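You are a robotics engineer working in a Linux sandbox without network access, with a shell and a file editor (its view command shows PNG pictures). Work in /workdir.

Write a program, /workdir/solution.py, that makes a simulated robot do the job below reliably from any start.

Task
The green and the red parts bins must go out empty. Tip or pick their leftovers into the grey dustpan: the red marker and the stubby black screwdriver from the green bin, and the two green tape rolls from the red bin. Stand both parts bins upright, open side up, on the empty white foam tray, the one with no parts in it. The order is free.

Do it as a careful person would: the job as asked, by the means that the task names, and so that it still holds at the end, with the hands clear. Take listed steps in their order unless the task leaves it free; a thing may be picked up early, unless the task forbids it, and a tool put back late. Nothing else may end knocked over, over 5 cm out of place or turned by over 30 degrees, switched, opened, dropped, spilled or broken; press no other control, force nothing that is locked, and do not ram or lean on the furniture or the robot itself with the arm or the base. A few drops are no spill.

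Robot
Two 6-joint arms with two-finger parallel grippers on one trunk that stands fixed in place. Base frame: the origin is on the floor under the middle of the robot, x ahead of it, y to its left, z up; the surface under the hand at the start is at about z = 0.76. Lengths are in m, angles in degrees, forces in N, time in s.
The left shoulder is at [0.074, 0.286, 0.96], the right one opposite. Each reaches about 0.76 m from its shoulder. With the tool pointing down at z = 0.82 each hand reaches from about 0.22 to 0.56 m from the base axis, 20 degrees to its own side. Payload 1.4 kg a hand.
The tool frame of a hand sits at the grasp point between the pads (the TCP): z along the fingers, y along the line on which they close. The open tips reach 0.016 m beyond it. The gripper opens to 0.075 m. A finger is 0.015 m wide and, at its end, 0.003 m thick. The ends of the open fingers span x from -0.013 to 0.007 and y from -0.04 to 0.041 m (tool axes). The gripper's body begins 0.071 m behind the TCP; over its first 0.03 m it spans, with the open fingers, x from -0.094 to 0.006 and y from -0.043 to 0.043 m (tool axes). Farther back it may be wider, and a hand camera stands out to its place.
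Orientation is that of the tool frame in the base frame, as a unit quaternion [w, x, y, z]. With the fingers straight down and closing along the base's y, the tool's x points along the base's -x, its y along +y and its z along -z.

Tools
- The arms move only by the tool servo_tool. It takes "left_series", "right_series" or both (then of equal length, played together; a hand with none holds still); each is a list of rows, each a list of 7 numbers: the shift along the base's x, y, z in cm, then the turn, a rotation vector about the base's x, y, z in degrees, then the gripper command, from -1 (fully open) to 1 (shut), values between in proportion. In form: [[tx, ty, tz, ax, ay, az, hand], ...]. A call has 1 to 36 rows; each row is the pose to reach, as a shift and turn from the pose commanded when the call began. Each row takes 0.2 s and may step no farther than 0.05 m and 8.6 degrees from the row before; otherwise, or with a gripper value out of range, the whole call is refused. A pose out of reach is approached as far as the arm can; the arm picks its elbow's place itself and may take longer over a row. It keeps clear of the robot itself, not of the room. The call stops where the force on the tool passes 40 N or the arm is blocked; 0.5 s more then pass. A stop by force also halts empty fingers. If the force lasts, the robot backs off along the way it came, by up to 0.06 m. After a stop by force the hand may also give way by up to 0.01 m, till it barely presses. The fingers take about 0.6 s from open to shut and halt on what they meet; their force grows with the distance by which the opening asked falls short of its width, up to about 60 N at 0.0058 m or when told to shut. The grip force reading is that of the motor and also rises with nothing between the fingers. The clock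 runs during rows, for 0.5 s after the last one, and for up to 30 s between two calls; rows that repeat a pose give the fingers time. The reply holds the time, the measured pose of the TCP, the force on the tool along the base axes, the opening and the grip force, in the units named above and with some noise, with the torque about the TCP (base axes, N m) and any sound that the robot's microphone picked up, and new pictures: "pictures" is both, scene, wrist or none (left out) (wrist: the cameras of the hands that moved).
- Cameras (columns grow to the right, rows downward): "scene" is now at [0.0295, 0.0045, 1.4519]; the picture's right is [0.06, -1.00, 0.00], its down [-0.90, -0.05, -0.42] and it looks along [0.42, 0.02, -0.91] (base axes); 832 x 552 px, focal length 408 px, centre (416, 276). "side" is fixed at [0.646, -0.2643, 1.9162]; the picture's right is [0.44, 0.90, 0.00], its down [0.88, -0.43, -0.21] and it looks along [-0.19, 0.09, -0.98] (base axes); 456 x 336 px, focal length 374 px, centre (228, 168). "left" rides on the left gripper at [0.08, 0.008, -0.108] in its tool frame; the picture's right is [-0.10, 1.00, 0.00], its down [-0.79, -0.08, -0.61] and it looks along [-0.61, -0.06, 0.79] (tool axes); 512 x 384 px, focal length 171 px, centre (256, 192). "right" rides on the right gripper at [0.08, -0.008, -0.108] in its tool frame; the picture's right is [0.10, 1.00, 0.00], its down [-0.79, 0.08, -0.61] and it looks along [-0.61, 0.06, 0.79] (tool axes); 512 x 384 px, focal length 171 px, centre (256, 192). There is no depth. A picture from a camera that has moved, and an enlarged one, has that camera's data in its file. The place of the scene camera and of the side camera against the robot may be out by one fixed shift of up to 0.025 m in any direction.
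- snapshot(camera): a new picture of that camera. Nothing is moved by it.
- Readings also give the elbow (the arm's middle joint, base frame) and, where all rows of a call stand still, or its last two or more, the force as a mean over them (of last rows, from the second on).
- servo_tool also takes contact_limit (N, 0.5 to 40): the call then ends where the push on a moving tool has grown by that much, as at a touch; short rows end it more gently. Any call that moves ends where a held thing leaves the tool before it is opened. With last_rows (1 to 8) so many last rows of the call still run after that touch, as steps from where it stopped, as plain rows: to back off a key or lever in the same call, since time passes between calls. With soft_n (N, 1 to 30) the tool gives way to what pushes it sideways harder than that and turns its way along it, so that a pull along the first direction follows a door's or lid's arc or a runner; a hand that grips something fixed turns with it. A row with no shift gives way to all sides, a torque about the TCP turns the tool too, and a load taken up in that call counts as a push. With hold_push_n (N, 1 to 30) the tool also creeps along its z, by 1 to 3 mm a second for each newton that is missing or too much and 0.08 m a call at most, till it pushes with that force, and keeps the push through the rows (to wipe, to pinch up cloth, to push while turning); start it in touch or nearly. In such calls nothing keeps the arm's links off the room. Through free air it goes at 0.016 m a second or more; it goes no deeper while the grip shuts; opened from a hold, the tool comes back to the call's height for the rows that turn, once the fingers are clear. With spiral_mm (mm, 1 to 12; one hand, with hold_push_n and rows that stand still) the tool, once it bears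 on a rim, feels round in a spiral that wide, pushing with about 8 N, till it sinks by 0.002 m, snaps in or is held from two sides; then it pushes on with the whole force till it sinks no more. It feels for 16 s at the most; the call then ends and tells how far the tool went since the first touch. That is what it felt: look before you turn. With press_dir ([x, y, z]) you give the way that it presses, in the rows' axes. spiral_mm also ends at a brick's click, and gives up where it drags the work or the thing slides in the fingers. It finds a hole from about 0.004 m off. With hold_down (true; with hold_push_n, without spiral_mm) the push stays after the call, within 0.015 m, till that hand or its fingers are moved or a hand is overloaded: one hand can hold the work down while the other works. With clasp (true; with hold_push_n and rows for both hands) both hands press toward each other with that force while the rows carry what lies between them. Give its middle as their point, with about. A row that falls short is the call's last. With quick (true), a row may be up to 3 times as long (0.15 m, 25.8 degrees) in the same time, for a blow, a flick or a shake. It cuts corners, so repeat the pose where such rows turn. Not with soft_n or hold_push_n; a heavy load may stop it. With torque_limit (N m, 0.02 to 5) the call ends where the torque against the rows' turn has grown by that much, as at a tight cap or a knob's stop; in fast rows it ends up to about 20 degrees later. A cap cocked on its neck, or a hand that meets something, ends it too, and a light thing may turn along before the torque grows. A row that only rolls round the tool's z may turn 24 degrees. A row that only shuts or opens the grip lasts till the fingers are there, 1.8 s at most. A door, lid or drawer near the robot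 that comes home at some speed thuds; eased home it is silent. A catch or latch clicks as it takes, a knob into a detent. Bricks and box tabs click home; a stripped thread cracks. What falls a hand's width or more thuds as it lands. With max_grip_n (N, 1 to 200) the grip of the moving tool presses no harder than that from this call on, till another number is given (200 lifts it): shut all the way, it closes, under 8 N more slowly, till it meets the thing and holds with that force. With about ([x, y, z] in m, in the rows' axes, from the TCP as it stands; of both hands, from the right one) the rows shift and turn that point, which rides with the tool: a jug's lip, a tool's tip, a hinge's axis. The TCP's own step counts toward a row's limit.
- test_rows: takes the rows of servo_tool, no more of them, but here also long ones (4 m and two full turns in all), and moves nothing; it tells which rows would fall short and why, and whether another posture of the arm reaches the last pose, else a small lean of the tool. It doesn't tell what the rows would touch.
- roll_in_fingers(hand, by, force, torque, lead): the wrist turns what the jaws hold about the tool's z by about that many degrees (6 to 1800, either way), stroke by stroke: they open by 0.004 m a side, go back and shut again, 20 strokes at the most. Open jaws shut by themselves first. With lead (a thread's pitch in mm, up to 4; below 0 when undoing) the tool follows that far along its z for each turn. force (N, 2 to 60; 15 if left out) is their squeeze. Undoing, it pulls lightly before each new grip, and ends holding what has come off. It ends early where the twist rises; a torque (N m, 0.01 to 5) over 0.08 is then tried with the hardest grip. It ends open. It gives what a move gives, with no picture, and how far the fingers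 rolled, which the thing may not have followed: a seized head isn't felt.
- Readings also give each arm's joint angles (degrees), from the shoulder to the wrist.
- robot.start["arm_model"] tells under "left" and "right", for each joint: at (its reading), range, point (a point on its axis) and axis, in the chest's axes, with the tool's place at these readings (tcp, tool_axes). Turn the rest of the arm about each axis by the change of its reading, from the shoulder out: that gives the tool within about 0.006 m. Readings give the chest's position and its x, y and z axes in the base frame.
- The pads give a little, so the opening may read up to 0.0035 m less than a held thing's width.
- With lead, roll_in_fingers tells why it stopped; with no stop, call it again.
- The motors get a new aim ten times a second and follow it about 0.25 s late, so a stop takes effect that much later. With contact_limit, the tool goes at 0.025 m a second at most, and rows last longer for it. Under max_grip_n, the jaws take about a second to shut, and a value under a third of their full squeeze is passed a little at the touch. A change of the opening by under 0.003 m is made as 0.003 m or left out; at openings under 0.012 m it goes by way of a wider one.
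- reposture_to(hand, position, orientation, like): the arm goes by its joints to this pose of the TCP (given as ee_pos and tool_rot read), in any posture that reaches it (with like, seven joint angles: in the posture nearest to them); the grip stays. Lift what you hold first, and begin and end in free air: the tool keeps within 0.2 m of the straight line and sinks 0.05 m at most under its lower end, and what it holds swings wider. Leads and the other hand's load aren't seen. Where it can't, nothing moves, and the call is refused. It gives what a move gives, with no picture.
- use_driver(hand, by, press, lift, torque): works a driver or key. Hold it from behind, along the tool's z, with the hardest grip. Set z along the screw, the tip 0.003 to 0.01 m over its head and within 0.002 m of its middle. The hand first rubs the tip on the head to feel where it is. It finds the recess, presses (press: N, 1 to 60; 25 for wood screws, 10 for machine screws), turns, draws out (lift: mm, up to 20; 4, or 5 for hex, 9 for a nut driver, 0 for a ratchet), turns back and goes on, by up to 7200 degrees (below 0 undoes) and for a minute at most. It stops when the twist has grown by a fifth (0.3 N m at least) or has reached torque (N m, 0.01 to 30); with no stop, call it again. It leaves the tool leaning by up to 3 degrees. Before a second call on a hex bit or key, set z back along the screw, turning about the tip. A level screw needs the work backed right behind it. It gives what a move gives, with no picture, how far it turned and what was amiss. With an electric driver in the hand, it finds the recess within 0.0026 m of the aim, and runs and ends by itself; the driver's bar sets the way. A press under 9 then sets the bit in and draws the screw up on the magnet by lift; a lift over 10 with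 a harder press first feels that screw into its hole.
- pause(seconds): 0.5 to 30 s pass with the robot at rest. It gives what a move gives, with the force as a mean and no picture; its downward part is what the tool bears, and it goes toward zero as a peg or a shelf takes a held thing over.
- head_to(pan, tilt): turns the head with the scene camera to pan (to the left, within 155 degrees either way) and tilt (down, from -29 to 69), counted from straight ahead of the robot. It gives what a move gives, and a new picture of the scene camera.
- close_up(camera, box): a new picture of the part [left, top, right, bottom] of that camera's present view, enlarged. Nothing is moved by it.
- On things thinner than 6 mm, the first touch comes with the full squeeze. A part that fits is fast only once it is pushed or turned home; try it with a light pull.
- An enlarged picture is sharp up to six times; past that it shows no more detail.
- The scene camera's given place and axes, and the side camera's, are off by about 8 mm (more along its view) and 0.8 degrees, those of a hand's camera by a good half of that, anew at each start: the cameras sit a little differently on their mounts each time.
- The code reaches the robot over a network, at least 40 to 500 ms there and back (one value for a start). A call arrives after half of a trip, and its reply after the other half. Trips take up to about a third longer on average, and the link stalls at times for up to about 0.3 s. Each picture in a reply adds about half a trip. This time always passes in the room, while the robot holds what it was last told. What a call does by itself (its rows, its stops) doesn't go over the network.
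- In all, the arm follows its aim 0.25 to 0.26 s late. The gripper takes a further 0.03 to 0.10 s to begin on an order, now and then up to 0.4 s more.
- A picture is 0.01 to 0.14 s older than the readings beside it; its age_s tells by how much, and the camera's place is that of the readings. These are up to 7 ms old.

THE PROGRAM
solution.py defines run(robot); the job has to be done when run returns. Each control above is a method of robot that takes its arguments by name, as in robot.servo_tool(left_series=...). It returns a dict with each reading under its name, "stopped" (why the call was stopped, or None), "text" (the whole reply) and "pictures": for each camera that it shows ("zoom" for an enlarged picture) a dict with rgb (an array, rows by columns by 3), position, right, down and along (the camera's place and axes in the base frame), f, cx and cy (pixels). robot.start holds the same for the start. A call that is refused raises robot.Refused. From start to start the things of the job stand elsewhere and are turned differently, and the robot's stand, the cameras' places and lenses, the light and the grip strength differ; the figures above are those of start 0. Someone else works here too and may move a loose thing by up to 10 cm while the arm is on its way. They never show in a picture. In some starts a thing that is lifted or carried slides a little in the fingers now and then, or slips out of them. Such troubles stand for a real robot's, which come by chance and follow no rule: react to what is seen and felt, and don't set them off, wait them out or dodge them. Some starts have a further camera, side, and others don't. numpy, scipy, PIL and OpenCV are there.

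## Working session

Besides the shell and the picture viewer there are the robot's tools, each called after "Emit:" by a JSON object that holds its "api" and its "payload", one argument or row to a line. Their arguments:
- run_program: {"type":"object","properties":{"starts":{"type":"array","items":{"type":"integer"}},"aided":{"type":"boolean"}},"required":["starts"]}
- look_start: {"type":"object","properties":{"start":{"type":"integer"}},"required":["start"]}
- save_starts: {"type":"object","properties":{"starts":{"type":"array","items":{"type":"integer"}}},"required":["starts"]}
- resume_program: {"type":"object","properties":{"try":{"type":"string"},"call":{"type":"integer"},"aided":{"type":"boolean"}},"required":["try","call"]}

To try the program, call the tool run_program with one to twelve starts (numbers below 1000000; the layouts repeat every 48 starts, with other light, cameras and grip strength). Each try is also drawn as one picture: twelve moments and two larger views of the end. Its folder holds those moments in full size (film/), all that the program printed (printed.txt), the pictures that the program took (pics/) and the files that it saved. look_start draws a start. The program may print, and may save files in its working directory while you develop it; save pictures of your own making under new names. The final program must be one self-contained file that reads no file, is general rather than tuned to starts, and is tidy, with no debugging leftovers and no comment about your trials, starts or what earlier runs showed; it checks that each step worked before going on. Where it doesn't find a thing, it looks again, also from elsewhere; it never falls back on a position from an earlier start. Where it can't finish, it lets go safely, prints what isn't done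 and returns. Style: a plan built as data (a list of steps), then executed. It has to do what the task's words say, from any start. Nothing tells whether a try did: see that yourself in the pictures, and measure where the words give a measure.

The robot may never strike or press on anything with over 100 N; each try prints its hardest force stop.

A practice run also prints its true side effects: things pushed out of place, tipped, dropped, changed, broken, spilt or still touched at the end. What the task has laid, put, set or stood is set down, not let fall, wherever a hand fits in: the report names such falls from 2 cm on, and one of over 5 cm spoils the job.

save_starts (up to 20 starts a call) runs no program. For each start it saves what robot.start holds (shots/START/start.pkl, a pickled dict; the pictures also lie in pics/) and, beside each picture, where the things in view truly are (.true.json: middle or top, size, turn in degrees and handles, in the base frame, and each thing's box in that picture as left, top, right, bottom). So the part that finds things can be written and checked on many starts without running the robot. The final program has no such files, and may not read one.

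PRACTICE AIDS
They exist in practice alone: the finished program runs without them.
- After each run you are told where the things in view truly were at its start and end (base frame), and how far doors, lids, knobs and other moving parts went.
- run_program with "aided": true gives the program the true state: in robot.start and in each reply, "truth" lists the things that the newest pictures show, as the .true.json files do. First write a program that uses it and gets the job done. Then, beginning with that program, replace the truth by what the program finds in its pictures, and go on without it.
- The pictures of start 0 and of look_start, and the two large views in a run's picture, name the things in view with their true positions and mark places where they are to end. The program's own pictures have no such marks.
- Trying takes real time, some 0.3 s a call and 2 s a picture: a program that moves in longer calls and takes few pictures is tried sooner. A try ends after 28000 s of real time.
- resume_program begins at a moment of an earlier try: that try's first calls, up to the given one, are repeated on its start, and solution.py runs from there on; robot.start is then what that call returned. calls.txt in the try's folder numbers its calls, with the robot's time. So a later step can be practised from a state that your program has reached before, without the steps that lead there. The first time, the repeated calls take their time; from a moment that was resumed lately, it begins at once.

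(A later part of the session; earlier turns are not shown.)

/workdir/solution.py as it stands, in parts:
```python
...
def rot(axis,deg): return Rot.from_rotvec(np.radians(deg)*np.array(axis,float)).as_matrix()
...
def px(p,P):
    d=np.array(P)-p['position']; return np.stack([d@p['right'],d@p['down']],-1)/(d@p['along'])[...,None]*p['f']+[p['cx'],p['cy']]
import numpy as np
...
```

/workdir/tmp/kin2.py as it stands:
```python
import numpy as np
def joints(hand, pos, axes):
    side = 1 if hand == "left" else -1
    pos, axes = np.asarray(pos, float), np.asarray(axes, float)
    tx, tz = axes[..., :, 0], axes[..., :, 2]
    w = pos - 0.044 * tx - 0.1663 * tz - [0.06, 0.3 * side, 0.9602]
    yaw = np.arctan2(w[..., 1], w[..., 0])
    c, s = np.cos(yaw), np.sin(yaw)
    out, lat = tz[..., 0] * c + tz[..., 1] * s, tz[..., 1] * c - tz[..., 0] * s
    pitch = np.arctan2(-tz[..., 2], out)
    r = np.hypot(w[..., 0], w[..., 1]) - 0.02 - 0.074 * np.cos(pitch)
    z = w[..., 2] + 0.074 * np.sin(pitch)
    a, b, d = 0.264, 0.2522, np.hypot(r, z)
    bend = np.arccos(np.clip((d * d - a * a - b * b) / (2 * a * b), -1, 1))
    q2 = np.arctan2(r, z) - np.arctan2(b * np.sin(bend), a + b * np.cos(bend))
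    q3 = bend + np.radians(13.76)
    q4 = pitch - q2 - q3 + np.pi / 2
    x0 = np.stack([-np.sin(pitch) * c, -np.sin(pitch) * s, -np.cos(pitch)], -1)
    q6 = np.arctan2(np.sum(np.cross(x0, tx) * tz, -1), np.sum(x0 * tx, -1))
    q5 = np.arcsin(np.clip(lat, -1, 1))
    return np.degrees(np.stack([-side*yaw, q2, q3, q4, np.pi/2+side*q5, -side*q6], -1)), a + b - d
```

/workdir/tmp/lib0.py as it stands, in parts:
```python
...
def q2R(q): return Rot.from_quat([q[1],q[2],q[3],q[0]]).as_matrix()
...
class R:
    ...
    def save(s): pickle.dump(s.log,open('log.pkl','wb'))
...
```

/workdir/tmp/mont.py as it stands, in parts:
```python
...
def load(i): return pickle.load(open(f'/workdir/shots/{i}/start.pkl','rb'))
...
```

Emit:
{"api": "run_program", "payload": {
  "starts": [1,3,5,8,11,14,16,18],
  "aided": true
}}

```text
start 1: the program ran to its end; ended at 63 s after 38 calls; force stops 0; side effects: none; picture: runs/006_start1/film.png
truly, at the start (base frame, m): stubby screwdriver middle [0.543, -0.1, 0.78], turned 91.0 degrees; dustpan middle [0.482, 0.312, 0.792], turned 0.0 degrees; marker pen middle [0.458, -0.102, 0.773], turned -179.0 degrees; insulating tape middle [0.46, 0.07, 0.773], turned -90.0 degrees; insulating tape middle [0.56, 0.07, 0.773], turned -90.0 degrees; green parts bin middle [0.478, -0.101, 0.822], turned 91.0 degrees; side base tray top [0.56, -0.42, 0.78], turned -90.0 degrees; red reject bin middle [0.51, 0.07, 0.822], turned -90.0 degrees; side base tray middle [0.56, -0.42, 0.774], turned -90.0 degrees
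truly, at the end (base frame, m): stubby screwdriver middle [0.543, -0.1, 0.78], turned 91.0 degrees; dustpan middle [0.482, 0.312, 0.792], turned 0.0 degrees; marker pen middle [0.458, -0.102, 0.773], turned -179.0 degrees; insulating tape middle [0.46, 0.07, 0.773], turned -90.0 degrees; insulating tape middle [0.56, 0.07, 0.773], turned -90.0 degrees; green parts bin middle [0.478, -0.101, 0.822], turned 91.0 degrees; side base tray top [0.56, -0.42, 0.78], turned -90.0 degrees; red reject bin middle [0.51, 0.07, 0.822], turned -90.0 degrees; side base tray middle [0.56, -0.42, 0.774], turned -90.0 degrees; power supply plug middle [0.78, 0.452, 0.805], turned -90.0 degrees; screwdriver trigger middle [0.78, -0.365, 0.797], turned to -0.0 degrees (shut 0.0, open 5.0); electric screwdriver middle [0.78, -0.357, 0.776], turned -90.0 degrees
truly, parts that move: tester's power switch turns from -12 (shut) to 12 (open) degrees: -12 at the start, -12 to -12 on the way, -12 at the end; green test button slides from 0 (shut) to 3 (open) mm: -0 at the start, -0 to -0 on the way, -0 at the end; screwdriver trigger turns from 0 (shut) to 5 (open) degrees: -0 at the start, -0 to -0 on the way, -0 at the end

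start 3: the program ran to its end; ended at 61 s after 38 calls; force stops 0; side effects: none; picture: runs/006_start3/film.png
truly, at the start (base frame, m): stubby screwdriver middle [0.445, -0.12, 0.78], turned -90.0 degrees; dustpan middle [0.482, 0.312, 0.792], turned 0.0 degrees; marker pen middle [0.53, -0.12, 0.773], turned 0.0 degrees; insulating tape middle [0.542, 0.096, 0.773], turned 89.0 degrees; insulating tape middle [0.442, 0.097, 0.773], turned 89.0 degrees; green parts bin middle [0.51, -0.12, 0.822], turned -90.0 degrees; side base tray top [0.56, -0.42, 0.78], turned -90.0 degrees; red reject bin middle [0.492, 0.097, 0.822], turned 89.0 degrees; side base tray middle [0.56, -0.42, 0.774], turned -90.0 degrees
truly, at the end (base frame, m): stubby screwdriver middle [0.445, -0.12, 0.78], turned -90.0 degrees; dustpan middle [0.482, 0.312, 0.792], turned 0.0 degrees; marker pen middle [0.53, -0.12, 0.773], turned 0.0 degrees; insulating tape middle [0.542, 0.096, 0.773], turned 89.0 degrees; insulating tape middle [0.442, 0.097, 0.773], turned 89.0 degrees; green parts bin middle [0.51, -0.12, 0.822], turned -90.0 degrees; side base tray top [0.56, -0.42, 0.78], turned -90.0 degrees; red reject bin middle [0.492, 0.097, 0.822], turned 89.0 degrees; side base tray middle [0.56, -0.42, 0.774], turned -90.0 degrees; power supply plug middle [0.78, 0.452, 0.805], turned -90.0 degrees; screwdriver trigger middle [0.78, -0.365, 0.797], turned to -0.0 degrees (shut 0.0, open 5.0); electric screwdriver middle [0.78, -0.357, 0.776], turned -90.0 degrees; power supply cord middle [0.79, 0.094, 0.768]
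truly, parts that move: tester's power switch turns from -12 (shut) to 12 (open) degrees: -12 at the start, -12 to -12 on the way, -12 at the end; green test button slides from 0 (shut) to 3 (open) mm: -0 at the start, -0 to -0 on the way, -0 at the end; screwdriver bit turns from 0 (shut) to 360 (open) degrees: -0 at the start, -0 to -0 on the way, -0 at the end; screwdriver trigger turns from 0 (shut) to 5 (open) degrees: -0 at the start, -0 to -0 on the way, -0 at the end

start 5: the program ran to its end; ended at 63 s after 38 calls; force stops 0; side effects: none; picture: runs/006_start5/film.png
truly, at the start (base frame, m): stubby screwdriver middle [0.505, -0.158, 0.78], turned 82.0 degrees; dustpan middle [0.432, 0.262, 0.792], turned 0.0 degrees; marker pen middle [0.421, -0.146, 0.773], turned 172.0 degrees; insulating tape middle [0.466, 0.043, 0.773], turned -94.0 degrees; insulating tape middle [0.566, 0.036, 0.773], turned -94.0 degrees; green parts bin middle [0.441, -0.149, 0.822], turned 82.0 degrees; side base tray top [0.51, -0.47, 0.78], turned -90.0 degrees; red reject bin middle [0.516, 0.04, 0.822], turned -94.0 degrees; side base tray middle [0.51, -0.47, 0.774], turned -90.0 degrees
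truly, at the end (base frame, m): stubby screwdriver middle [0.505, -0.158, 0.78], turned 82.0 degrees; dustpan middle [0.432, 0.262, 0.792], turned 0.0 degrees; marker pen middle [0.421, -0.146, 0.773], turned 172.0 degrees; insulating tape middle [0.466, 0.043, 0.773], turned -94.0 degrees; insulating tape middle [0.566, 0.036, 0.773], turned -94.0 degrees; green parts bin middle [0.441, -0.149, 0.822], turned 82.0 degrees; side base tray top [0.51, -0.47, 0.78], turned -90.0 degrees; red reject bin middle [0.516, 0.04, 0.822], turned -94.0 degrees; side base tray middle [0.51, -0.47, 0.774], turned -90.0 degrees; power supply plug middle [0.73, 0.402, 0.805], turned -90.0 degrees; tester's power switch middle [0.68, 0.55, 0.81], turned to -12.0 degrees (shut -12.0, open 12.0); screwdriver trigger middle [0.73, -0.415, 0.797], turned to -0.0 degrees (shut 0.0, open 5.0); electric screwdriver middle [0.73, -0.407, 0.776], turned -90.0 degrees; power supply cord middle [0.74, 0.044, 0.768]; screwdriver bit middle [0.73, -0.5, 0.776], turned to -0.0 degrees (shut 0.0, open 360.0)
truly, parts that move: tester's power switch turns from -12 (shut) to 12 (open) degrees: -12 at the start, -12 to -12 on the way, -12 at the end; green test button slides from 0 (shut) to 3 (open) mm: -0 at the start, -0 to -0 on the way, -0 at the end; screwdriver trigger turns from 0 (shut) to 5 (open) degrees: -0 at the start, -0 to -0 on the way, -0 at the end; screwdriver bit turns from 0 (shut) to 360 (open) degrees: -0 at the start, -0 to -0 on the way, -0 at the end

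start 8: the program ran to its end; ended at 63 s after 38 calls; force stops 0; side effects: none; picture: runs/006_start8/film.png
truly, at the start (base frame, m): stubby screwdriver middle [0.445, -0.17, 0.78], turned -90.0 degrees; dustpan middle [0.482, 0.262, 0.792], turned 0.0 degrees; marker pen middle [0.53, -0.17, 0.773], turned 0.0 degrees; insulating tape middle [0.514, 0.032, 0.773], turned -91.0 degrees; insulating tape middle [0.614, 0.03, 0.773], turned -91.0 degrees; green parts bin middle [0.51, -0.17, 0.822], turned -90.0 degrees; side base tray top [0.56, -0.47, 0.78], turned -90.0 degrees; red reject bin middle [0.564, 0.031, 0.822], turned -91.0 degrees; side base tray middle [0.56, -0.47, 0.774], turned -90.0 degrees
truly, at the end (base frame, m): stubby screwdriver middle [0.445, -0.17, 0.78], turned -90.0 degrees; dustpan middle [0.482, 0.262, 0.792], turned 0.0 degrees; marker pen middle [0.53, -0.17, 0.773], turned 0.0 degrees; insulating tape middle [0.514, 0.032, 0.773], turned -91.0 degrees; insulating tape middle [0.614, 0.03, 0.773], turned -91.0 degrees; green parts bin middle [0.51, -0.17, 0.822], turned -90.0 degrees; side base tray top [0.56, -0.47, 0.78], turned -90.0 degrees; red reject bin middle [0.564, 0.031, 0.822], turned -91.0 degrees; side base tray middle [0.56, -0.47, 0.774], turned -90.0 degrees; power supply plug middle [0.78, 0.402, 0.805], turned -90.0 degrees; screwdriver trigger middle [0.78, -0.415, 0.797], turned to -0.0 degrees (shut 0.0, open 5.0); electric screwdriver middle [0.78, -0.407, 0.776], turned -90.0 degrees
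truly, parts that move: tester's power switch turns from -12 (shut) to 12 (open) degrees: -12 at the start, -12 to -12 on the way, -12 at the end; green test button slides from 0 (shut) to 3 (open) mm: -0 at the start, -0 to -0 on the way, -0 at the end; screwdriver trigger turns from 0 (shut) to 5 (open) degrees: -0 at the start, -0 to -0 on the way, -0 at the end; screwdriver bit turns from 0 (shut) to 360 (open) degrees: -0 at the start, -0 to -0 on the way, -0 at the end

start 11: the program ran to its end; ended at 64 s after 38 calls; force stops 0; side effects: none; picture: runs/006_start11/film.png
truly, at the start (base frame, m): stubby screwdriver middle [0.345, -0.12, 0.78], turned -90.0 degrees; dustpan middle [0.382, 0.312, 0.792], turned 0.0 degrees; marker pen middle [0.43, -0.12, 0.773], turned 0.0 degrees; insulating tape middle [0.369, 0.089, 0.773], turned -104.0 degrees; insulating tape middle [0.466, 0.065, 0.773], turned -104.0 degrees; green parts bin middle [0.41, -0.12, 0.822], turned -90.0 degrees; side base tray top [0.46, -0.42, 0.78], turned -90.0 degrees; red reject bin middle [0.417, 0.077, 0.822], turned -104.0 degrees; side base tray middle [0.46, -0.42, 0.774], turned -90.0 degrees
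truly, at the end (base frame, m): stubby screwdriver middle [0.345, -0.12, 0.78], turned -90.0 degrees; dustpan middle [0.382, 0.312, 0.792], turned 0.0 degrees; marker pen middle [0.43, -0.12, 0.773], turned 0.0 degrees; insulating tape middle [0.369, 0.089, 0.773], turned -104.0 degrees; insulating tape middle [0.466, 0.065, 0.773], turned -104.0 degrees; green parts bin middle [0.41, -0.12, 0.822], turned -90.0 degrees; side base tray top [0.46, -0.42, 0.78], turned -90.0 degrees; red reject bin middle [0.417, 0.077, 0.822], turned -104.0 degrees; side base tray middle [0.46, -0.42, 0.774], turned -90.0 degrees; screwdriver trigger middle [0.68, -0.365, 0.797], turned to -0.0 degrees (shut 0.0, open 5.0); power supply plug middle [0.68, 0.452, 0.805], turned -90.0 degrees; electric screwdriver middle [0.68, -0.357, 0.776], turned -90.0 degrees; power supply cord middle [0.69, 0.094, 0.768]; screwdriver bit middle [0.68, -0.45, 0.776], turned to -0.0 degrees (shut 0.0, open 360.0); base cover middle [0.752, -0.187, 0.782], turned -82.0 degrees; base cover middle [0.75, -0.185, 0.769], turned -84.0 degrees
truly, parts that move: tester's power switch turns from -12 (shut) to 12 (open) degrees: -12 at the start, -12 to -12 on the way, -12 at the end; green test button slides from 0 (shut) to 3 (open) mm: -0 at the start, -0 to -0 on the way, -0 at the end; screwdriver bit turns from 0 (shut) to 360 (open) degrees: -0 at the start, -0 to -0 on the way, -0 at the end; screwdriver trigger turns from 0 (shut) to 5 (open) degrees: -0 at the start, -0 to -0 on the way, -0 at the end

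start 14: the program ran to its end; ended at 63 s after 38 calls; force stops 0; side effects: none; picture: runs/006_start14/film.png
truly, at the start (base frame, m): stubby screwdriver middle [0.475, -0.126, 0.78], turned 79.0 degrees; dustpan middle [0.382, 0.312, 0.792], turned 0.0 degrees; marker pen middle [0.391, -0.109, 0.773], turned 169.0 degrees; insulating tape middle [0.33, 0.085, 0.773], turned -91.0 degrees; insulating tape middle [0.43, 0.083, 0.773], turned -91.0 degrees; green parts bin middle [0.411, -0.113, 0.822], turned 79.0 degrees; side base tray top [0.46, -0.42, 0.78], turned -90.0 degrees; red reject bin middle [0.38, 0.084, 0.822], turned -91.0 degrees; side base tray middle [0.46, -0.42, 0.774], turned -90.0 degrees
truly, at the end (base frame, m): stubby screwdriver middle [0.475, -0.126, 0.78], turned 79.0 degrees; dustpan middle [0.382, 0.312, 0.792], turned 0.0 degrees; marker pen middle [0.391, -0.109, 0.773], turned 169.0 degrees; insulating tape middle [0.33, 0.085, 0.773], turned -91.0 degrees; insulating tape middle [0.43, 0.083, 0.773], turned -91.0 degrees; green parts bin middle [0.411, -0.113, 0.822], turned 79.0 degrees; side base tray top [0.46, -0.42, 0.78], turned -90.0 degrees; red reject bin middle [0.38, 0.084, 0.822], turned -91.0 degrees; side base tray middle [0.46, -0.42, 0.774], turned -90.0 degrees; screwdriver trigger middle [0.68, -0.365, 0.797], turned to -0.0 degrees (shut 0.0, open 5.0); power supply plug middle [0.68, 0.452, 0.805], turned -90.0 degrees; electric screwdriver middle [0.68, -0.357, 0.776], turned -90.0 degrees; power supply cord middle [0.69, 0.094, 0.768]; screwdriver bit middle [0.68, -0.45, 0.776], turned to -0.0 degrees (shut 0.0, open 360.0); tester's power switch middle [0.63, 0.6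, 0.81], turned to -12.0 degrees (shut -12.0, open 12.0); base cover middle [0.752, -0.187, 0.782], turned -82.0 degrees
truly, parts that move: tester's power switch turns from -12 (shut) to 12 (open) degrees: -12 at the start, -12 to -12 on the way, -12 at the end; green test button slides from 0 (shut) to 3 (open) mm: -0 at the start, -0 to -0 on the way, -0 at the end; screwdriver bit turns from 0 (shut) to 360 (open) degrees: -0 at the start, -0 to -0 on the way, -0 at the end; screwdriver trigger turns from 0 (shut) to 5 (open) degrees: -0 at the start, -0 to -0 on the way, -0 at the end

start 16: the program ran to its end; ended at 64 s after 38 calls; force stops 0; side effects: none; picture: runs/006_start16/film.png
truly, at the start (base frame, m): stubby screwdriver middle [0.418, -0.115, 0.78], turned -91.0 degrees; dustpan middle [0.432, 0.312, 0.792], turned 0.0 degrees; marker pen middle [0.503, -0.118, 0.773], turned -1.0 degrees; insulating tape middle [0.41, 0.07, 0.773], turned -90.0 degrees; insulating tape middle [0.51, 0.07, 0.773], turned -90.0 degrees; green parts bin middle [0.483, -0.117, 0.822], turned -91.0 degrees; side base tray top [0.51, -0.42, 0.78], turned -90.0 degrees; red reject bin middle [0.46, 0.07, 0.822], turned -90.0 degrees; side base tray middle [0.51, -0.42, 0.774], turned -90.0 degrees
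truly, at the end (base frame, m): stubby screwdriver middle [0.418, -0.115, 0.78], turned -91.0 degrees; dustpan middle [0.432, 0.312, 0.792], turned 0.0 degrees; marker pen middle [0.503, -0.118, 0.773], turned -1.0 degrees; insulating tape middle [0.41, 0.07, 0.773], turned -90.0 degrees; insulating tape middle [0.51, 0.07, 0.773], turned -90.0 degrees; green parts bin middle [0.483, -0.117, 0.822], turned -91.0 degrees; side base tray top [0.51, -0.42, 0.78], turned -90.0 degrees; red reject bin middle [0.46, 0.07, 0.822], turned -90.0 degrees; side base tray middle [0.51, -0.42, 0.774], turned -90.0 degrees; power supply plug middle [0.73, 0.452, 0.805], turned -90.0 degrees; screwdriver trigger middle [0.73, -0.365, 0.797], turned to -0.0 degrees (shut 0.0, open 5.0); electric screwdriver middle [0.73, -0.357, 0.776], turned -90.0 degrees; power supply cord middle [0.74, 0.094, 0.768]; screwdriver bit middle [0.73, -0.45, 0.776], turned to -0.0 degrees (shut 0.0, open 360.0)
truly, parts that move: tester's power switch turns from -12 (shut) to 12 (open) degrees: -12 at the start, -12 to -12 on the way, -12 at the end; green test button slides from 0 (shut) to 3 (open) mm: -0 at the start, -0 to -0 on the way, -0 at the end; screwdriver trigger turns from 0 (shut) to 5 (open) degrees: -0 at the start, -0 to -0 on the way, -0 at the end; screwdriver bit turns from 0 (shut) to 360 (open) degrees: -0 at the start, -0 to -0 on the way, -0 at the end

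start 18: the program ran to its end; ended at 62 s after 38 calls; force stops 0; side effects: none; picture: runs/006_start18/film.png
truly, at the start (base frame, m): stubby screwdriver middle [0.445, -0.07, 0.78], turned -90.0 degrees; dustpan middle [0.482, 0.363, 0.792], turned 0.0 degrees; marker pen middle [0.53, -0.07, 0.773], turned 0.0 degrees; insulating tape middle [0.524, 0.125, 0.773], turned -101.0 degrees; insulating tape middle [0.622, 0.105, 0.773], turned -101.0 degrees; green parts bin middle [0.51, -0.07, 0.822], turned -90.0 degrees; side base tray top [0.56, -0.37, 0.78], turned -90.0 degrees; red reject bin middle [0.573, 0.115, 0.822], turned -101.0 degrees; side base tray middle [0.56, -0.37, 0.774], turned -90.0 degrees
truly, at the end (base frame, m): stubby screwdriver middle [0.445, -0.07, 0.78], turned -90.0 degrees; dustpan middle [0.482, 0.363, 0.792], turned 0.0 degrees; marker pen middle [0.53, -0.07, 0.773], turned 0.0 degrees; insulating tape middle [0.524, 0.125, 0.773], turned -101.0 degrees; insulating tape middle [0.622, 0.105, 0.773], turned -101.0 degrees; green parts bin middle [0.51, -0.07, 0.822], turned -90.0 degrees; side base tray top [0.56, -0.37, 0.78], turned -90.0 degrees; red reject bin middle [0.573, 0.115, 0.822], turned -101.0 degrees; side base tray middle [0.56, -0.37, 0.774], turned -90.0 degrees; screwdriver trigger middle [0.78, -0.315, 0.797], turned to -0.0 degrees (shut 0.0, open 5.0); electric screwdriver middle [0.78, -0.307, 0.776], turned -90.0 degrees; power supply cord middle [0.79, 0.144, 0.768]; power supply plug middle [0.78, 0.502, 0.805], turned -90.0 degrees
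truly, parts that move: tester's power switch turns from -12 (shut) to 12 (open) degrees: -12 at the start, -12 to -12 on the way, -12 at the end; green test button slides from 0 (shut) to 3 (open) mm: -0 at the start, -0 to -0 on the way, -0 at the end; screwdriver trigger turns from 0 (shut) to 5 (open) degrees: -0 at the start, -0 to -0 on the way, -0 at the end
```

```bash
cd /workdir; cat runs/006_start*/printed.txt | head
cat > tmp/fr.py <<'E'
import sys; sys.path.insert(0,'/workdir/tmp')
from lib0 import *; from kin2 import *
np.set_printoptions(linewidth=200,suppress=True,precision=2)
from PIL import Image, ImageDraw
W=300;H=200
im=Image.new('RGB',(W*6,H*4),'white'); d=ImageDraw.Draw(im)
for row,(n,h) in enumerate(((1,'left'),(1,'right'),(8,'left'),(16,'right'))):
    L=pickle.load(open(f'/workdir/runs/006_start{n}/log.pkl','rb'))
    prev=None; X=[];Y=[]
    for e in L:
        if 'cmd' not in e: continue
        x=e['reply']; qc=joints(h,*e['cmd'][h])[0]; qr=joints(h,x[h+'_ee_pos'],q2R(x[h+'_tool_rot']))[0]
        if prev is not None and h in e['moved']: X.append(qc-prev); Y.append(qc-qr)
        prev=qr
    X=np.array(X);Y=np.array(Y)
    for j in range(6):
        ox,oy=W*j+W/2,H*row+H/2
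        d.line([ox-W/2+5,oy,ox+W/2-5,oy],fill='gray'); d.line([ox,oy-H/2+5,ox,oy+H/2-5],fill='gray')
        for k in(-1,1): d.line([ox-5,oy+k*50,ox+5,oy+k*50],fill='gray'); d.line([ox+k*25,oy-5,ox+k*25,oy+5],fill='gray')
        for a,b in zip(X[:,j],Y[:,j]):
            u,v=ox+np.clip(a,-5.5,5.5)*25,oy-b*50; d.ellipse([u-2,v-2,u+2,v+2],fill='red' if abs(a)<5.5 else 'blue')
im.save('/workdir/tmp/a.png')
E
python3 tmp/fr.py
```

```text
(no output)
```

View /workdir/tmp/a.png

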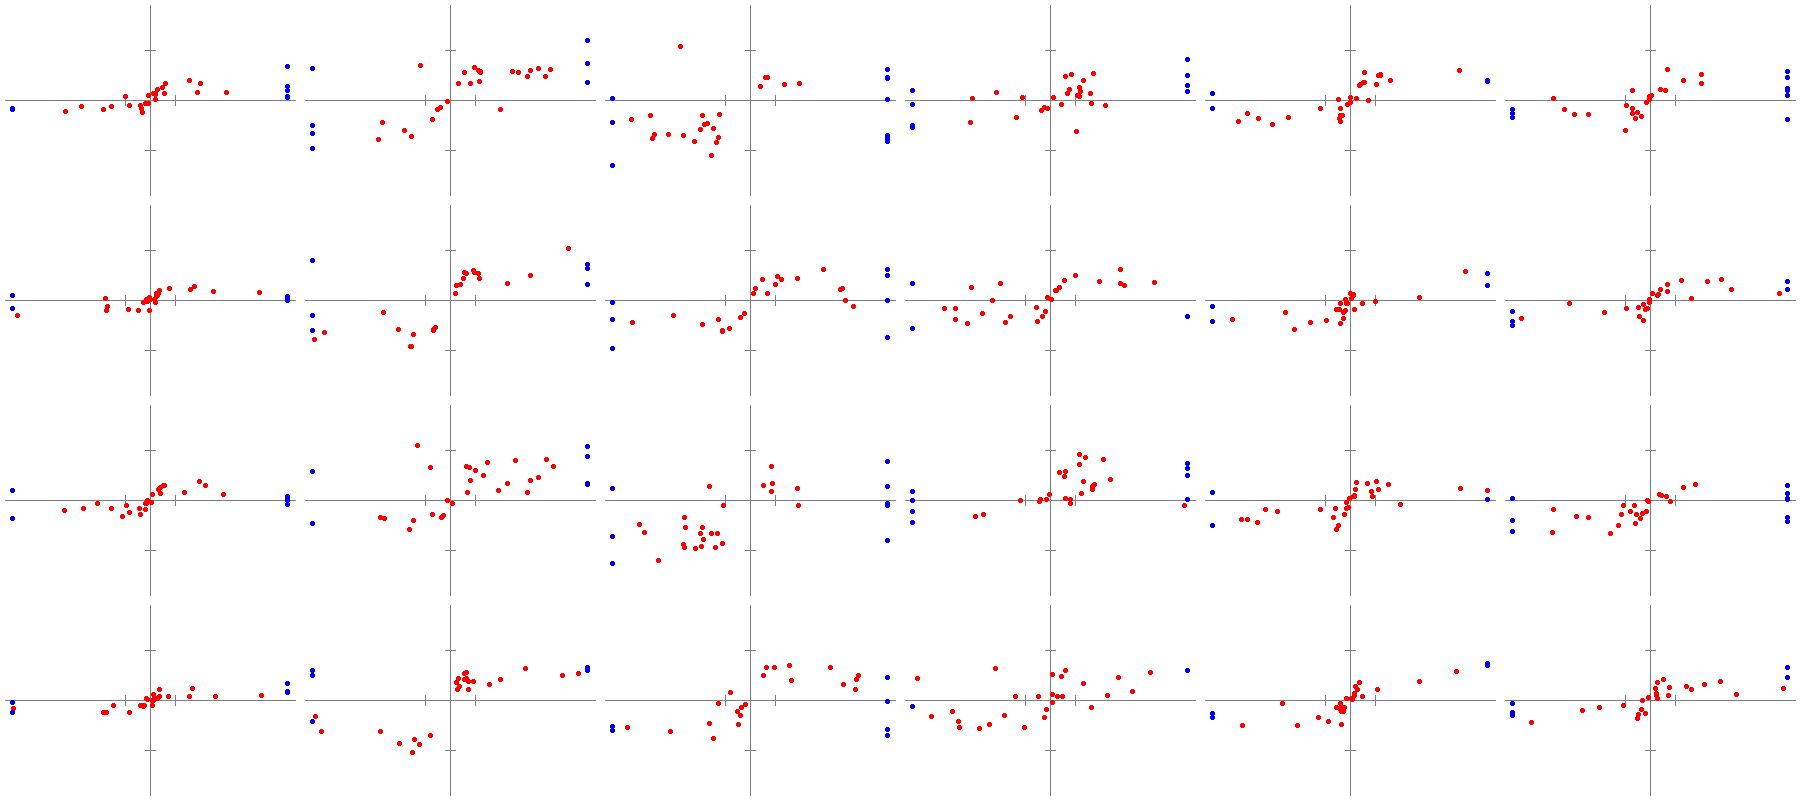

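```bash
mkdir -p /workdir/src; cd /workdir
cat > src/a_geom.py <<'E'
import cv2
import numpy as np
from scipy.spatial.transform import Rotation

BENCH = 0.76
UP = np.array([0.0, 0.0, 1.0])
DOWN = np.diag([-1.0, 1.0, -1.0])


# ---------------------------------------------------------------- geometry

def turn(vector):
    """The rotation matrix of a rotation vector in degrees."""
    return Rotation.from_rotvec(vector, degrees=True).as_matrix()


def turn_vector(matrix):
    return Rotation.from_matrix(matrix).as_rotvec(degrees=True)


def ramp(value, low, high):
    return np.clip((value - low) / (high - low), 0, 1)


def wrap(angle, period=360):
    return (angle + period / 2) % period - period / 2


class Pose:
    """A frame: its origin, and its axes as the columns of a matrix."""

    def __init__(self, pos=(0, 0, 0), rot=np.eye(3)):
        self.pos, self.rot = np.array(pos, float), np.array(rot, float)

    @staticmethod
    def flat(x, y, z, yaw):
        return Pose([x, y, z], turn(UP * yaw))

    def __matmul__(self, other):
        return Pose(self.put(other.pos), self.rot @ other.rot)

    def inverse(self):
        return Pose(-self.rot.T @ self.pos, self.rot.T)

    def put(self, points):
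        return np.asarray(points) @ self.rot.T + self.pos

    def local(self, points):
        return (np.asarray(points) - self.pos) @ self.rot

    def moved(self, shift=(0, 0, 0), by=(0, 0, 0)):
        return Pose(self.pos + shift, turn(by) @ self.rot)

    def toward(self, other, part):
        return self.moved(part * (other.pos - self.pos), part * turn_vector(other.rot @ self.rot.T))

    def gap(self, other):
        return np.linalg.norm(other.pos - self.pos), np.linalg.norm(turn_vector(other.rot @ self.rot.T))

    @property
    def yaw(self):
        return np.degrees(np.arctan2(self.rot[1, 0], self.rot[0, 0]))

    @property
    def tilt(self):
        return np.degrees(np.arccos(np.clip(self.rot[2, 2], -1, 1)))


def rounded(half_x, half_y, radius, z):
    """The corner points of a level rectangle with rounded corners."""
    return np.array([(sx * (half_x - radius * (1 - np.cos(a))), sy * (half_y - radius * (1 - np.sin(a))), z)
                     for sx in (1, -1) for sy in (1, -1) for a in np.radians([0, 45, 90])])


def block(xs, ys, zs):
    return np.array([(x, y, z) for x in xs for y in ys for z in zs], float)


def both_sides(solid):
    return [np.array(solid, float), np.array(solid, float) * [1, -1, 1]]


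# ---------------------------------------------------------------- the shapes of the things

BIN_LENGTH, BIN_WIDTH, BIN_HEIGHT, BIN_SILL, BIN_WALL = 0.1175, 0.075, 0.125, 0.069, 0.003


def bin_solids():
    """A parts bin as convex solids; its x points to the low front wall."""
    def ring(z, inset=0.0):
        draft = 1 - z / BIN_HEIGHT
        return rounded(BIN_LENGTH - 0.003 * draft - inset, BIN_WIDTH - 0.003 * draft - inset, 0.006 - inset, z)

    wall = np.vstack([ring(z, inset) for z in (BIN_SILL, BIN_HEIGHT) for inset in (0, BIN_WALL)])
    x, y = wall[:, 0], wall[:, 1]
    stub = np.vstack([wall[(x > 0) & (y > 0)], block([0.1145, 0.1168], [0.062], [BIN_SILL, BIN_HEIGHT])])
    return [np.vstack([ring(0), ring(BIN_SILL)]), wall[x < 0], *both_sides(wall[y > 0]), *both_sides(stub)]


def pan_solids():
    """The dustpan as convex solids; its x points from the handle to the lip."""
    side = [(x, y, z) for y in (0.119, 0.1225) for x, z in
            ((-0.06, 0), (-0.064, 0.055), (0.0, 0.055), (0.16, 0.008), (0.16, 0))]
    return [block([-0.06, 0.1715], [-0.12, 0.12], [0, 0.003]), *both_sides(side),
            block([-0.064, -0.06], [-0.1225, 0.1225], [0.002, 0.055]),
            block([-0.171, -0.055], [-0.009, 0.009], [0.042, 0.058])]


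SOLIDS = {"bin": bin_solids(), "pan": pan_solids(),
          "tray": [np.vstack([rounded(0.181, 0.197, 0.012, z) for z in (0, 0.028)])]}
E
cat > src/b_view.py <<'E'


# ---------------------------------------------------------------- pictures

def white_balance(rgb):
    """Gains that make the brightest colourless parts of a picture neutral."""
    pixels = cv2.GaussianBlur(rgb, (0, 0), 1.0).reshape(-1, 3).astype(np.float32) + 1
    gains = np.ones(3, np.float32)
    for limit in (0.4, 0.2, 0.1):
        even = pixels * gains
        plain = pixels[(np.ptp(even, axis=1) < limit * even.max(1)) & (pixels.max(1) < 245)]
        bright = np.median(plain[plain.sum(1) >= np.percentile(plain.sum(1), 93)], axis=0)
        gains = bright.mean() / bright
    return gains


class View:
    """A picture, the pose of its camera, and how well each pixel matches the colours that matter."""

    def __init__(self, picture, gains):
        axes = np.array([picture[name] for name in ("right", "down", "along")]).T
        self.pose = Pose(picture["position"], Rotation.from_matrix(axes).as_matrix())
        self.f, self.centre = picture["f"], np.array([picture["cx"], picture["cy"]]) - 0.5
        self.rgb = cv2.GaussianBlur(picture["rgb"].astype(np.float32) * (gains / 255).astype(np.float32), (0, 0), 0.7)
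        self.shape = self.rgb.shape[:2]
        self.hidden = np.zeros(self.shape, np.float32)
        hue, sat, value = cv2.split(cv2.cvtColor(self.rgb, cv2.COLOR_RGB2HSV))
        value = value / np.percentile(value, 99)
        chroma = sat * value / (value + 0.02)
        grey = 1 - ramp(chroma, 0.17, 0.32)
        self.colour = {
            "red": ramp(chroma, 0.3, 0.48) * ramp(abs(wrap(hue - 2)), 26, 14),
            "green": ramp(chroma, 0.16, 0.3) * ramp(hue, 70, 90) * ramp(hue, 156, 140),
            "bench": ramp(chroma, 0.2, 0.35) * ramp(hue, 140, 156) * ramp(hue, 215, 200),
            "grey": grey,
            "white": grey * ramp(value, 0.25, 0.42),
            "black": (1 - ramp(chroma, 0.22, 0.38)) * ramp(value, 0.42, 0.3)}

    def pixels(self, points):
        local = self.pose.local(points)
        return local[..., :2] / np.maximum(local[..., 2:], 1e-3) * self.f + self.centre

    @staticmethod
    def read(image, pixels, outside=0.0):
        grid = np.clip(pixels, -9, 2e4).astype(np.float32).reshape(-1, pixels.shape[-2], 2)
        found = cv2.remap(image, grid, None, cv2.INTER_LINEAR, borderValue=outside)
        return found.reshape(pixels.shape[:-1] + image.shape[2:])

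    def hulls(self, solids):
        """The outline of each convex solid, in pixels and in the camera's frame."""
        near = 0.012
        for solid in solids:
            local = self.pose.local(solid)
            front, back = local[local[:, 2] > near], local[local[:, 2] <= near]
            if len(front) < 3:
                continue
            part = (front[:, None, 2:] - near) / (front[:, None, 2:] - back[None, :, 2:])
            local = np.vstack([front, (front[:, None] + part * (back[None] - front[:, None])).reshape(-1, 3)])
            pixels = local[:, :2] / local[:, 2:] * self.f + self.centre
            order = cv2.convexHull(pixels.astype(np.float32), returnPoints=False)[:, 0]
            yield pixels[order], local[order]

    def cover(self, solids, grow=0):
        """The pixels that these solids cover."""
        mask = np.zeros(self.shape, np.uint8)
        for pixels, _ in self.hulls(solids):
            cv2.fillConvexPoly(mask, np.round(pixels * 8).astype(np.int32), 1, shift=3)
        if grow:
            mask = cv2.dilate(mask, cv2.getStructuringElement(cv2.MORPH_ELLIPSE, (2 * grow + 1,) * 2))
        return mask.astype(np.float32)

    def outline(self, solids, step=5.0):
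        """Points on the silhouette of these solids, and its outward normals in the picture."""
        points, normals = [np.zeros((0, 3))], [np.zeros((0, 2))]
        for pixels, local in self.hulls(solids):
            edges = np.roll(pixels, -1, axis=0) - pixels
            for i, length in enumerate(np.linalg.norm(edges, axis=1)):
                a, b = local[i], local[(i + 1) % len(local)]
                if length > step:
                    part = (np.arange(int(length / step))[:, None] + 0.5) / int(length / step)
                    points.append(((1 - part) * a / a[2] + part * b / b[2]) / ((1 - part) / a[2] + part / b[2]))
                    normals.append(np.tile([edges[i, 1] / length, -edges[i, 0] / length], (len(part), 1)))
        points, normals = self.pose.put(np.vstack(points)), np.vstack(normals)
        if len(points) == 0:
            return points, normals
        pixels = self.pixels(points)
        keep = (self.read(self.cover(solids), pixels + 2 * normals, 1.0) < 0.3) & \
               (self.read(self.hidden, pixels, 1.0) < 0.3)
        return points[keep], normals[keep]

    def edge_offsets(self, colour, points, normals, reach):
        """How far along each normal the colour ends, and whether it clearly does."""
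        steps = np.arange(-reach - 3, reach + 4)
        lines = self.pixels(points)[:, None] + steps[None, :, None] * normals[:, None]
        level, hidden = self.read(self.colour[colour], lines), self.read(self.hidden, lines, 1.0)
        count, rows = 2 * reach + 1, np.arange(len(points))
        fall = sum(level[:, k:k + count] - level[:, 4 + k:4 + k + count] for k in range(3)) / 3
        fall *= sum(hidden[:, k:k + count] for k in (0, 3, 6)) < 0.3
        best = np.argmax(fall - 0.25 * abs(steps[3:-3]) / reach, axis=1)
        near = level[rows[:, None], best[:, None] + np.arange(7)]
        drops = np.maximum(near[:, :-1] - near[:, 1:], 0) ** 2 + 1e-6
        return best - reach + drops @ np.arange(-2.5, 3) / drops.sum(1), fall[rows, best] > 0.35


class Thing:
    """A bin, the dustpan or the tray."""

    def __init__(self, name, kind, colour, pose=None):
        self.name, self.kind, self.colour, self.pose = name, kind, colour, pose
        self.match, self.seen = 0.0, 0

    def solids(self):
        return [self.pose.put(solid) for solid in SOLIDS[self.kind]]

    def hides(self, eye, points):
        """Whether the box round this thing stands between the eye and each point."""
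        corners = np.vstack(SOLIDS[self.kind][:4])
        start = self.pose.local(eye)
        way = self.pose.local(points) - start + 1e-9
        ends = np.stack([(corners.min(0) - 0.003 - start) / way, (corners.max(0) + 0.003 - start) / way])
        enter, leave = ends.min(0).max(1), ends.max(0).min(1)
        return (enter < leave) & (enter < 0.98) & (leave > 0)


def visible_outline(view, thing, others):
    points, normals = view.outline(thing.solids())
    keep = np.ones(len(points), bool)
    for other in others:
        if other is not thing:
            keep &= ~other.hides(view.pose.pos, points)
    return points[keep], normals[keep]


def align(view, things, camera_play, plays, reaches, pivot=None):
    """Fit the silhouettes of the things to the picture by moving them and the camera.

    A play is the expected error of a pose: three shifts (m) and three turns (degrees). The camera turns about
    the pivot. The reaches are the search distances in pixels, one for each round.
    """
    pivot = Pose(view.pose.pos if pivot is None else pivot)
    mount, firsts = pivot.inverse() @ view.pose, [pivot] + [thing.pose for thing in things]
    play = np.concatenate([camera_play, *plays]).astype(float)
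    state = np.zeros(len(play))
    for reach in reaches:
        rows, misses = [np.zeros((0, len(play)))], [np.zeros(0)]
        for k, thing in enumerate(things, 1):
            points, normals = visible_outline(view, thing, things)
            thing.seen, thing.match = len(points), 0.0
            if len(points) == 0:
                continue
            miss, clear = view.edge_offsets(thing.colour, points, normals, reach)
            thing.match = np.mean(clear & (abs(miss) < 2))
            points, normals, local = points[clear], normals[clear], view.pose.local(points[clear])
            slope = np.c_[normals, -np.sum(normals * local[:, :2], axis=1) / local[:, 2]] * view.f / local[:, 2:]
            slope = slope @ view.pose.rot.T
            row = np.zeros((len(points), len(play)))
            row[:, :6] = -np.c_[slope, np.radians(np.cross(points - pivot.pos - state[:3] * play[:3], slope))]
            row[:, 6 * k:6 * k + 6] = np.c_[slope, np.radians(np.cross(points - thing.pose.pos, slope))]
            rows.append(row * play)
            misses.append(miss[clear])
        rows, misses, change = np.vstack(rows), np.concatenate(misses), np.zeros(len(play))
        for width in (reach / 2, reach / 4, reach / 6):
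            weight = 1 / (1 + ((misses - rows @ change) / max(width, 0.8)) ** 2) / (1 + reach / 3) ** 2
            change = np.linalg.solve(rows.T @ (rows * weight[:, None]) + np.eye(len(play)),
                                     rows.T @ (weight * misses) - state)
        state += change
        poses = [first.moved(move[:3], move[3:]) for first, move in zip(firsts, (state * play).reshape(-1, 6))]
        view.pose = poses[0] @ mount
        for thing, pose in zip(things, poses[1:]):
            thing.pose = pose
E
cat > build.sh <<'E'
#!/bin/bash
cd /workdir; cat src/[a-y]_*.py > core.py; cat core.py ${1:-src/z_run.py} > solution.py; python3 -m py_compile solution.py
E
chmod +x build.sh; cat src/[a-y]_*.py > core.py
cat > tmp/dev.py <<'E'
import sys,pickle,json,glob; sys.path.insert(0,'/workdir')
from core import *
np.set_printoptions(linewidth=200,suppress=True,precision=3)
def truth_things(tr):
    out={}
    for t in tr:
        if 'centre' not in t: continue
        c=t['centre']
        if t['name']=='red reject bin': out['red']=Thing('red','bin','red',Pose.flat(c[0],c[1],c[2]-.0625,t['yaw']-90))
        if t['name']=='green parts bin': out['green']=Thing('green','bin','green',Pose.flat(c[0],c[1],c[2]-.0625,t['yaw']-90))
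        if t['name']=='dustpan': out['pan']=Thing('pan','pan','grey',Pose.flat(c[0],c[1],.76,t['yaw']))
        if t['name']=='side base tray' and c[0]<.7: out['tray']=Thing('tray','tray','white',Pose.flat(c[0],c[1],.76,t['yaw']+90))
    return out
def draw(view,things,s=1,rgb=None):
    im=(np.clip(view.rgb,0,1)**0.75*255).astype('uint8') if rgb is None else rgb.copy()
    im[view.hidden>.5]//=2
    im=cv2.resize(im,None,fx=s,fy=s,interpolation=cv2.INTER_CUBIC)
    for t in things:
        p,n=visible_outline(view,t,things)
        if not len(p): continue
        m,c=view.edge_offsets(t.colour,p,n,3)
        for q,mm,cc in zip(view.pixels(p),m,c):
            cv2.circle(im,tuple(np.int32(((q+.5)*s-.5)*8)),8,(255,255,0) if cc and abs(mm)<2 else (255,0,255),-1,shift=3)
    return im
def save(im,f='a'): cv2.imwrite(f'/workdir/tmp/{f}.png',im[:,:,::-1])
def grid(ims,n):
    ims=list(ims)+[np.zeros_like(ims[0])]*(-len(ims)%n)
    return np.vstack([np.hstack(ims[k:k+n]) for k in range(0,len(ims),n)])
def P(p): return f'{p.pos} yaw {p.yaw:.1f} tilt {p.tilt:.1f}'
E
cat > tmp/t2.py <<'E'
from dev import *
import time
L=pickle.load(open('/workdir/runs/004_start0/log.pkl','rb'))
x=L[1]; g=white_balance(x['pictures']['scene']['rgb']); print(g)
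v=View(x['pictures']['scene'],g); T=list(truth_things(x['truth']).values()); p0=v.pose
t=time.time()
align(v,T,[.02]*3+[1]*3,[[0]*6]*4,[25,18,12,8,5,3,3,3]); print(time.time()-t)
print(v.pose.pos-p0.pos,turn_vector(v.pose.rot@p0.rot.T),[(t.name,round(t.match,2),t.seen) for t in T])
ims=[]
for k in (2,3,5):
    z=View(L[k]['pictures']['zoom'],g); z.pose=v.pose
    ims.append(draw(z,T))
ims.append(draw(v,T))
save(grid(ims,2))
pickle.dump((v.pose.pos,v.pose.rot),open('/workdir/tmp/cam0.pkl','wb'))
E
cd tmp; python3 t2.py
```

```text
[1.    0.995 1.005]
0.0413508415222168
[0.006 0.006 0.008] [ 0.574  0.501 -0.534] [('pan', np.float64(0.55), 122), ('green', np.float64(0.59), 98), ('red', np.float64(0.89), 88), ('tray', np.float64(1.0), 115)]
```

View /workdir/tmp/a.png

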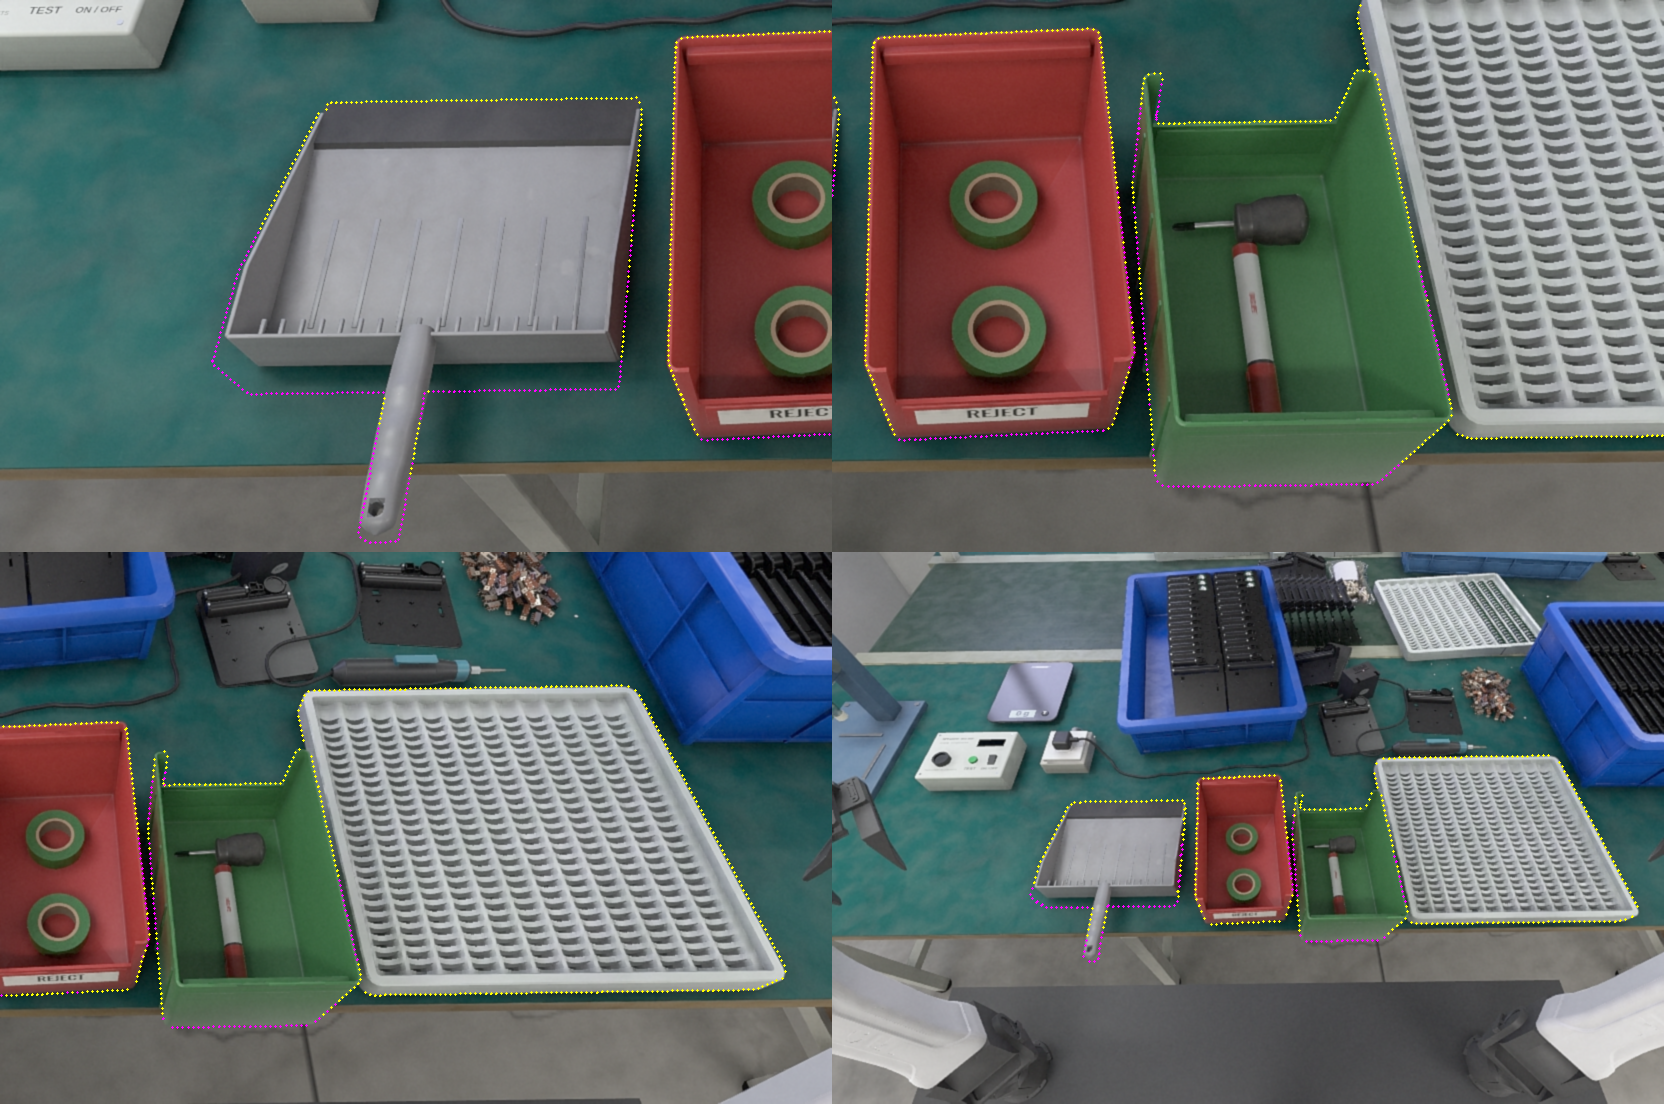

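```bash
cd /workdir/tmp; cat > t3.py <<'E'
from dev import *
L=pickle.load(open('/workdir/runs/004_start0/log.pkl','rb'))
z=View(L[2]['pictures']['zoom'],np.ones(3)); z.pose=Pose(*pickle.load(open('cam0.pkl','rb')))
def ray(u,v): return z.pose.rot@np.r_[(np.array([u,v])-z.centre)/z.f,1]
def atz(u,v,h): r=ray(u,v); return z.pose.pos+r*(.76+h-z.pose.pos[2])/r[2]-[.382,.262,.76]
def aty(u,v,y): r=ray(u,v); return z.pose.pos+r*(.262+y-z.pose.pos[1])/r[1]-[.382,.262,.76]
print('back bottom',atz(245,366,0),atz(619,359,0))
print('lip front',atz(327,103,0.001),atz(639,99,0.001))
print('lip rear',atz(313,150,0.004),atz(629,145,0.004))
for n,p in dict(backtop=(226,335),kink=(245,266),end=(322,113)).items(): print(n,aty(*p,.1225))
for h in(.045,.05,.055): print(h,atz(226,335,h),atz(609,331,h))
print('handle',atz(377,533,.055),atz(420,323,.058),atz(365,490,.055),atz(400,490,.055))
E
python3 t3.py
```

```text
back bottom [-0.044  0.131  0.   ] [-0.042 -0.121  0.   ]
lip front [0.172 0.122 0.001] [ 0.171 -0.12   0.001]
lip rear [0.127 0.121 0.004] [ 0.127 -0.116  0.004]
backtop [-0.042  0.122  0.048]
kink [0.007 0.122 0.048]
end [0.161 0.122 0.003]
0.045 [-0.041  0.124  0.045] [-0.042 -0.122  0.045]
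0.05 [-0.043  0.121  0.05 ] [-0.044 -0.123  0.05 ]
0.055 [-0.045  0.118  0.055] [-0.046 -0.124  0.055]
handle [-0.169 -0.001  0.055] [-0.04  -0.004  0.058] [-0.144  0.011  0.055] [-0.145 -0.01   0.055]
```

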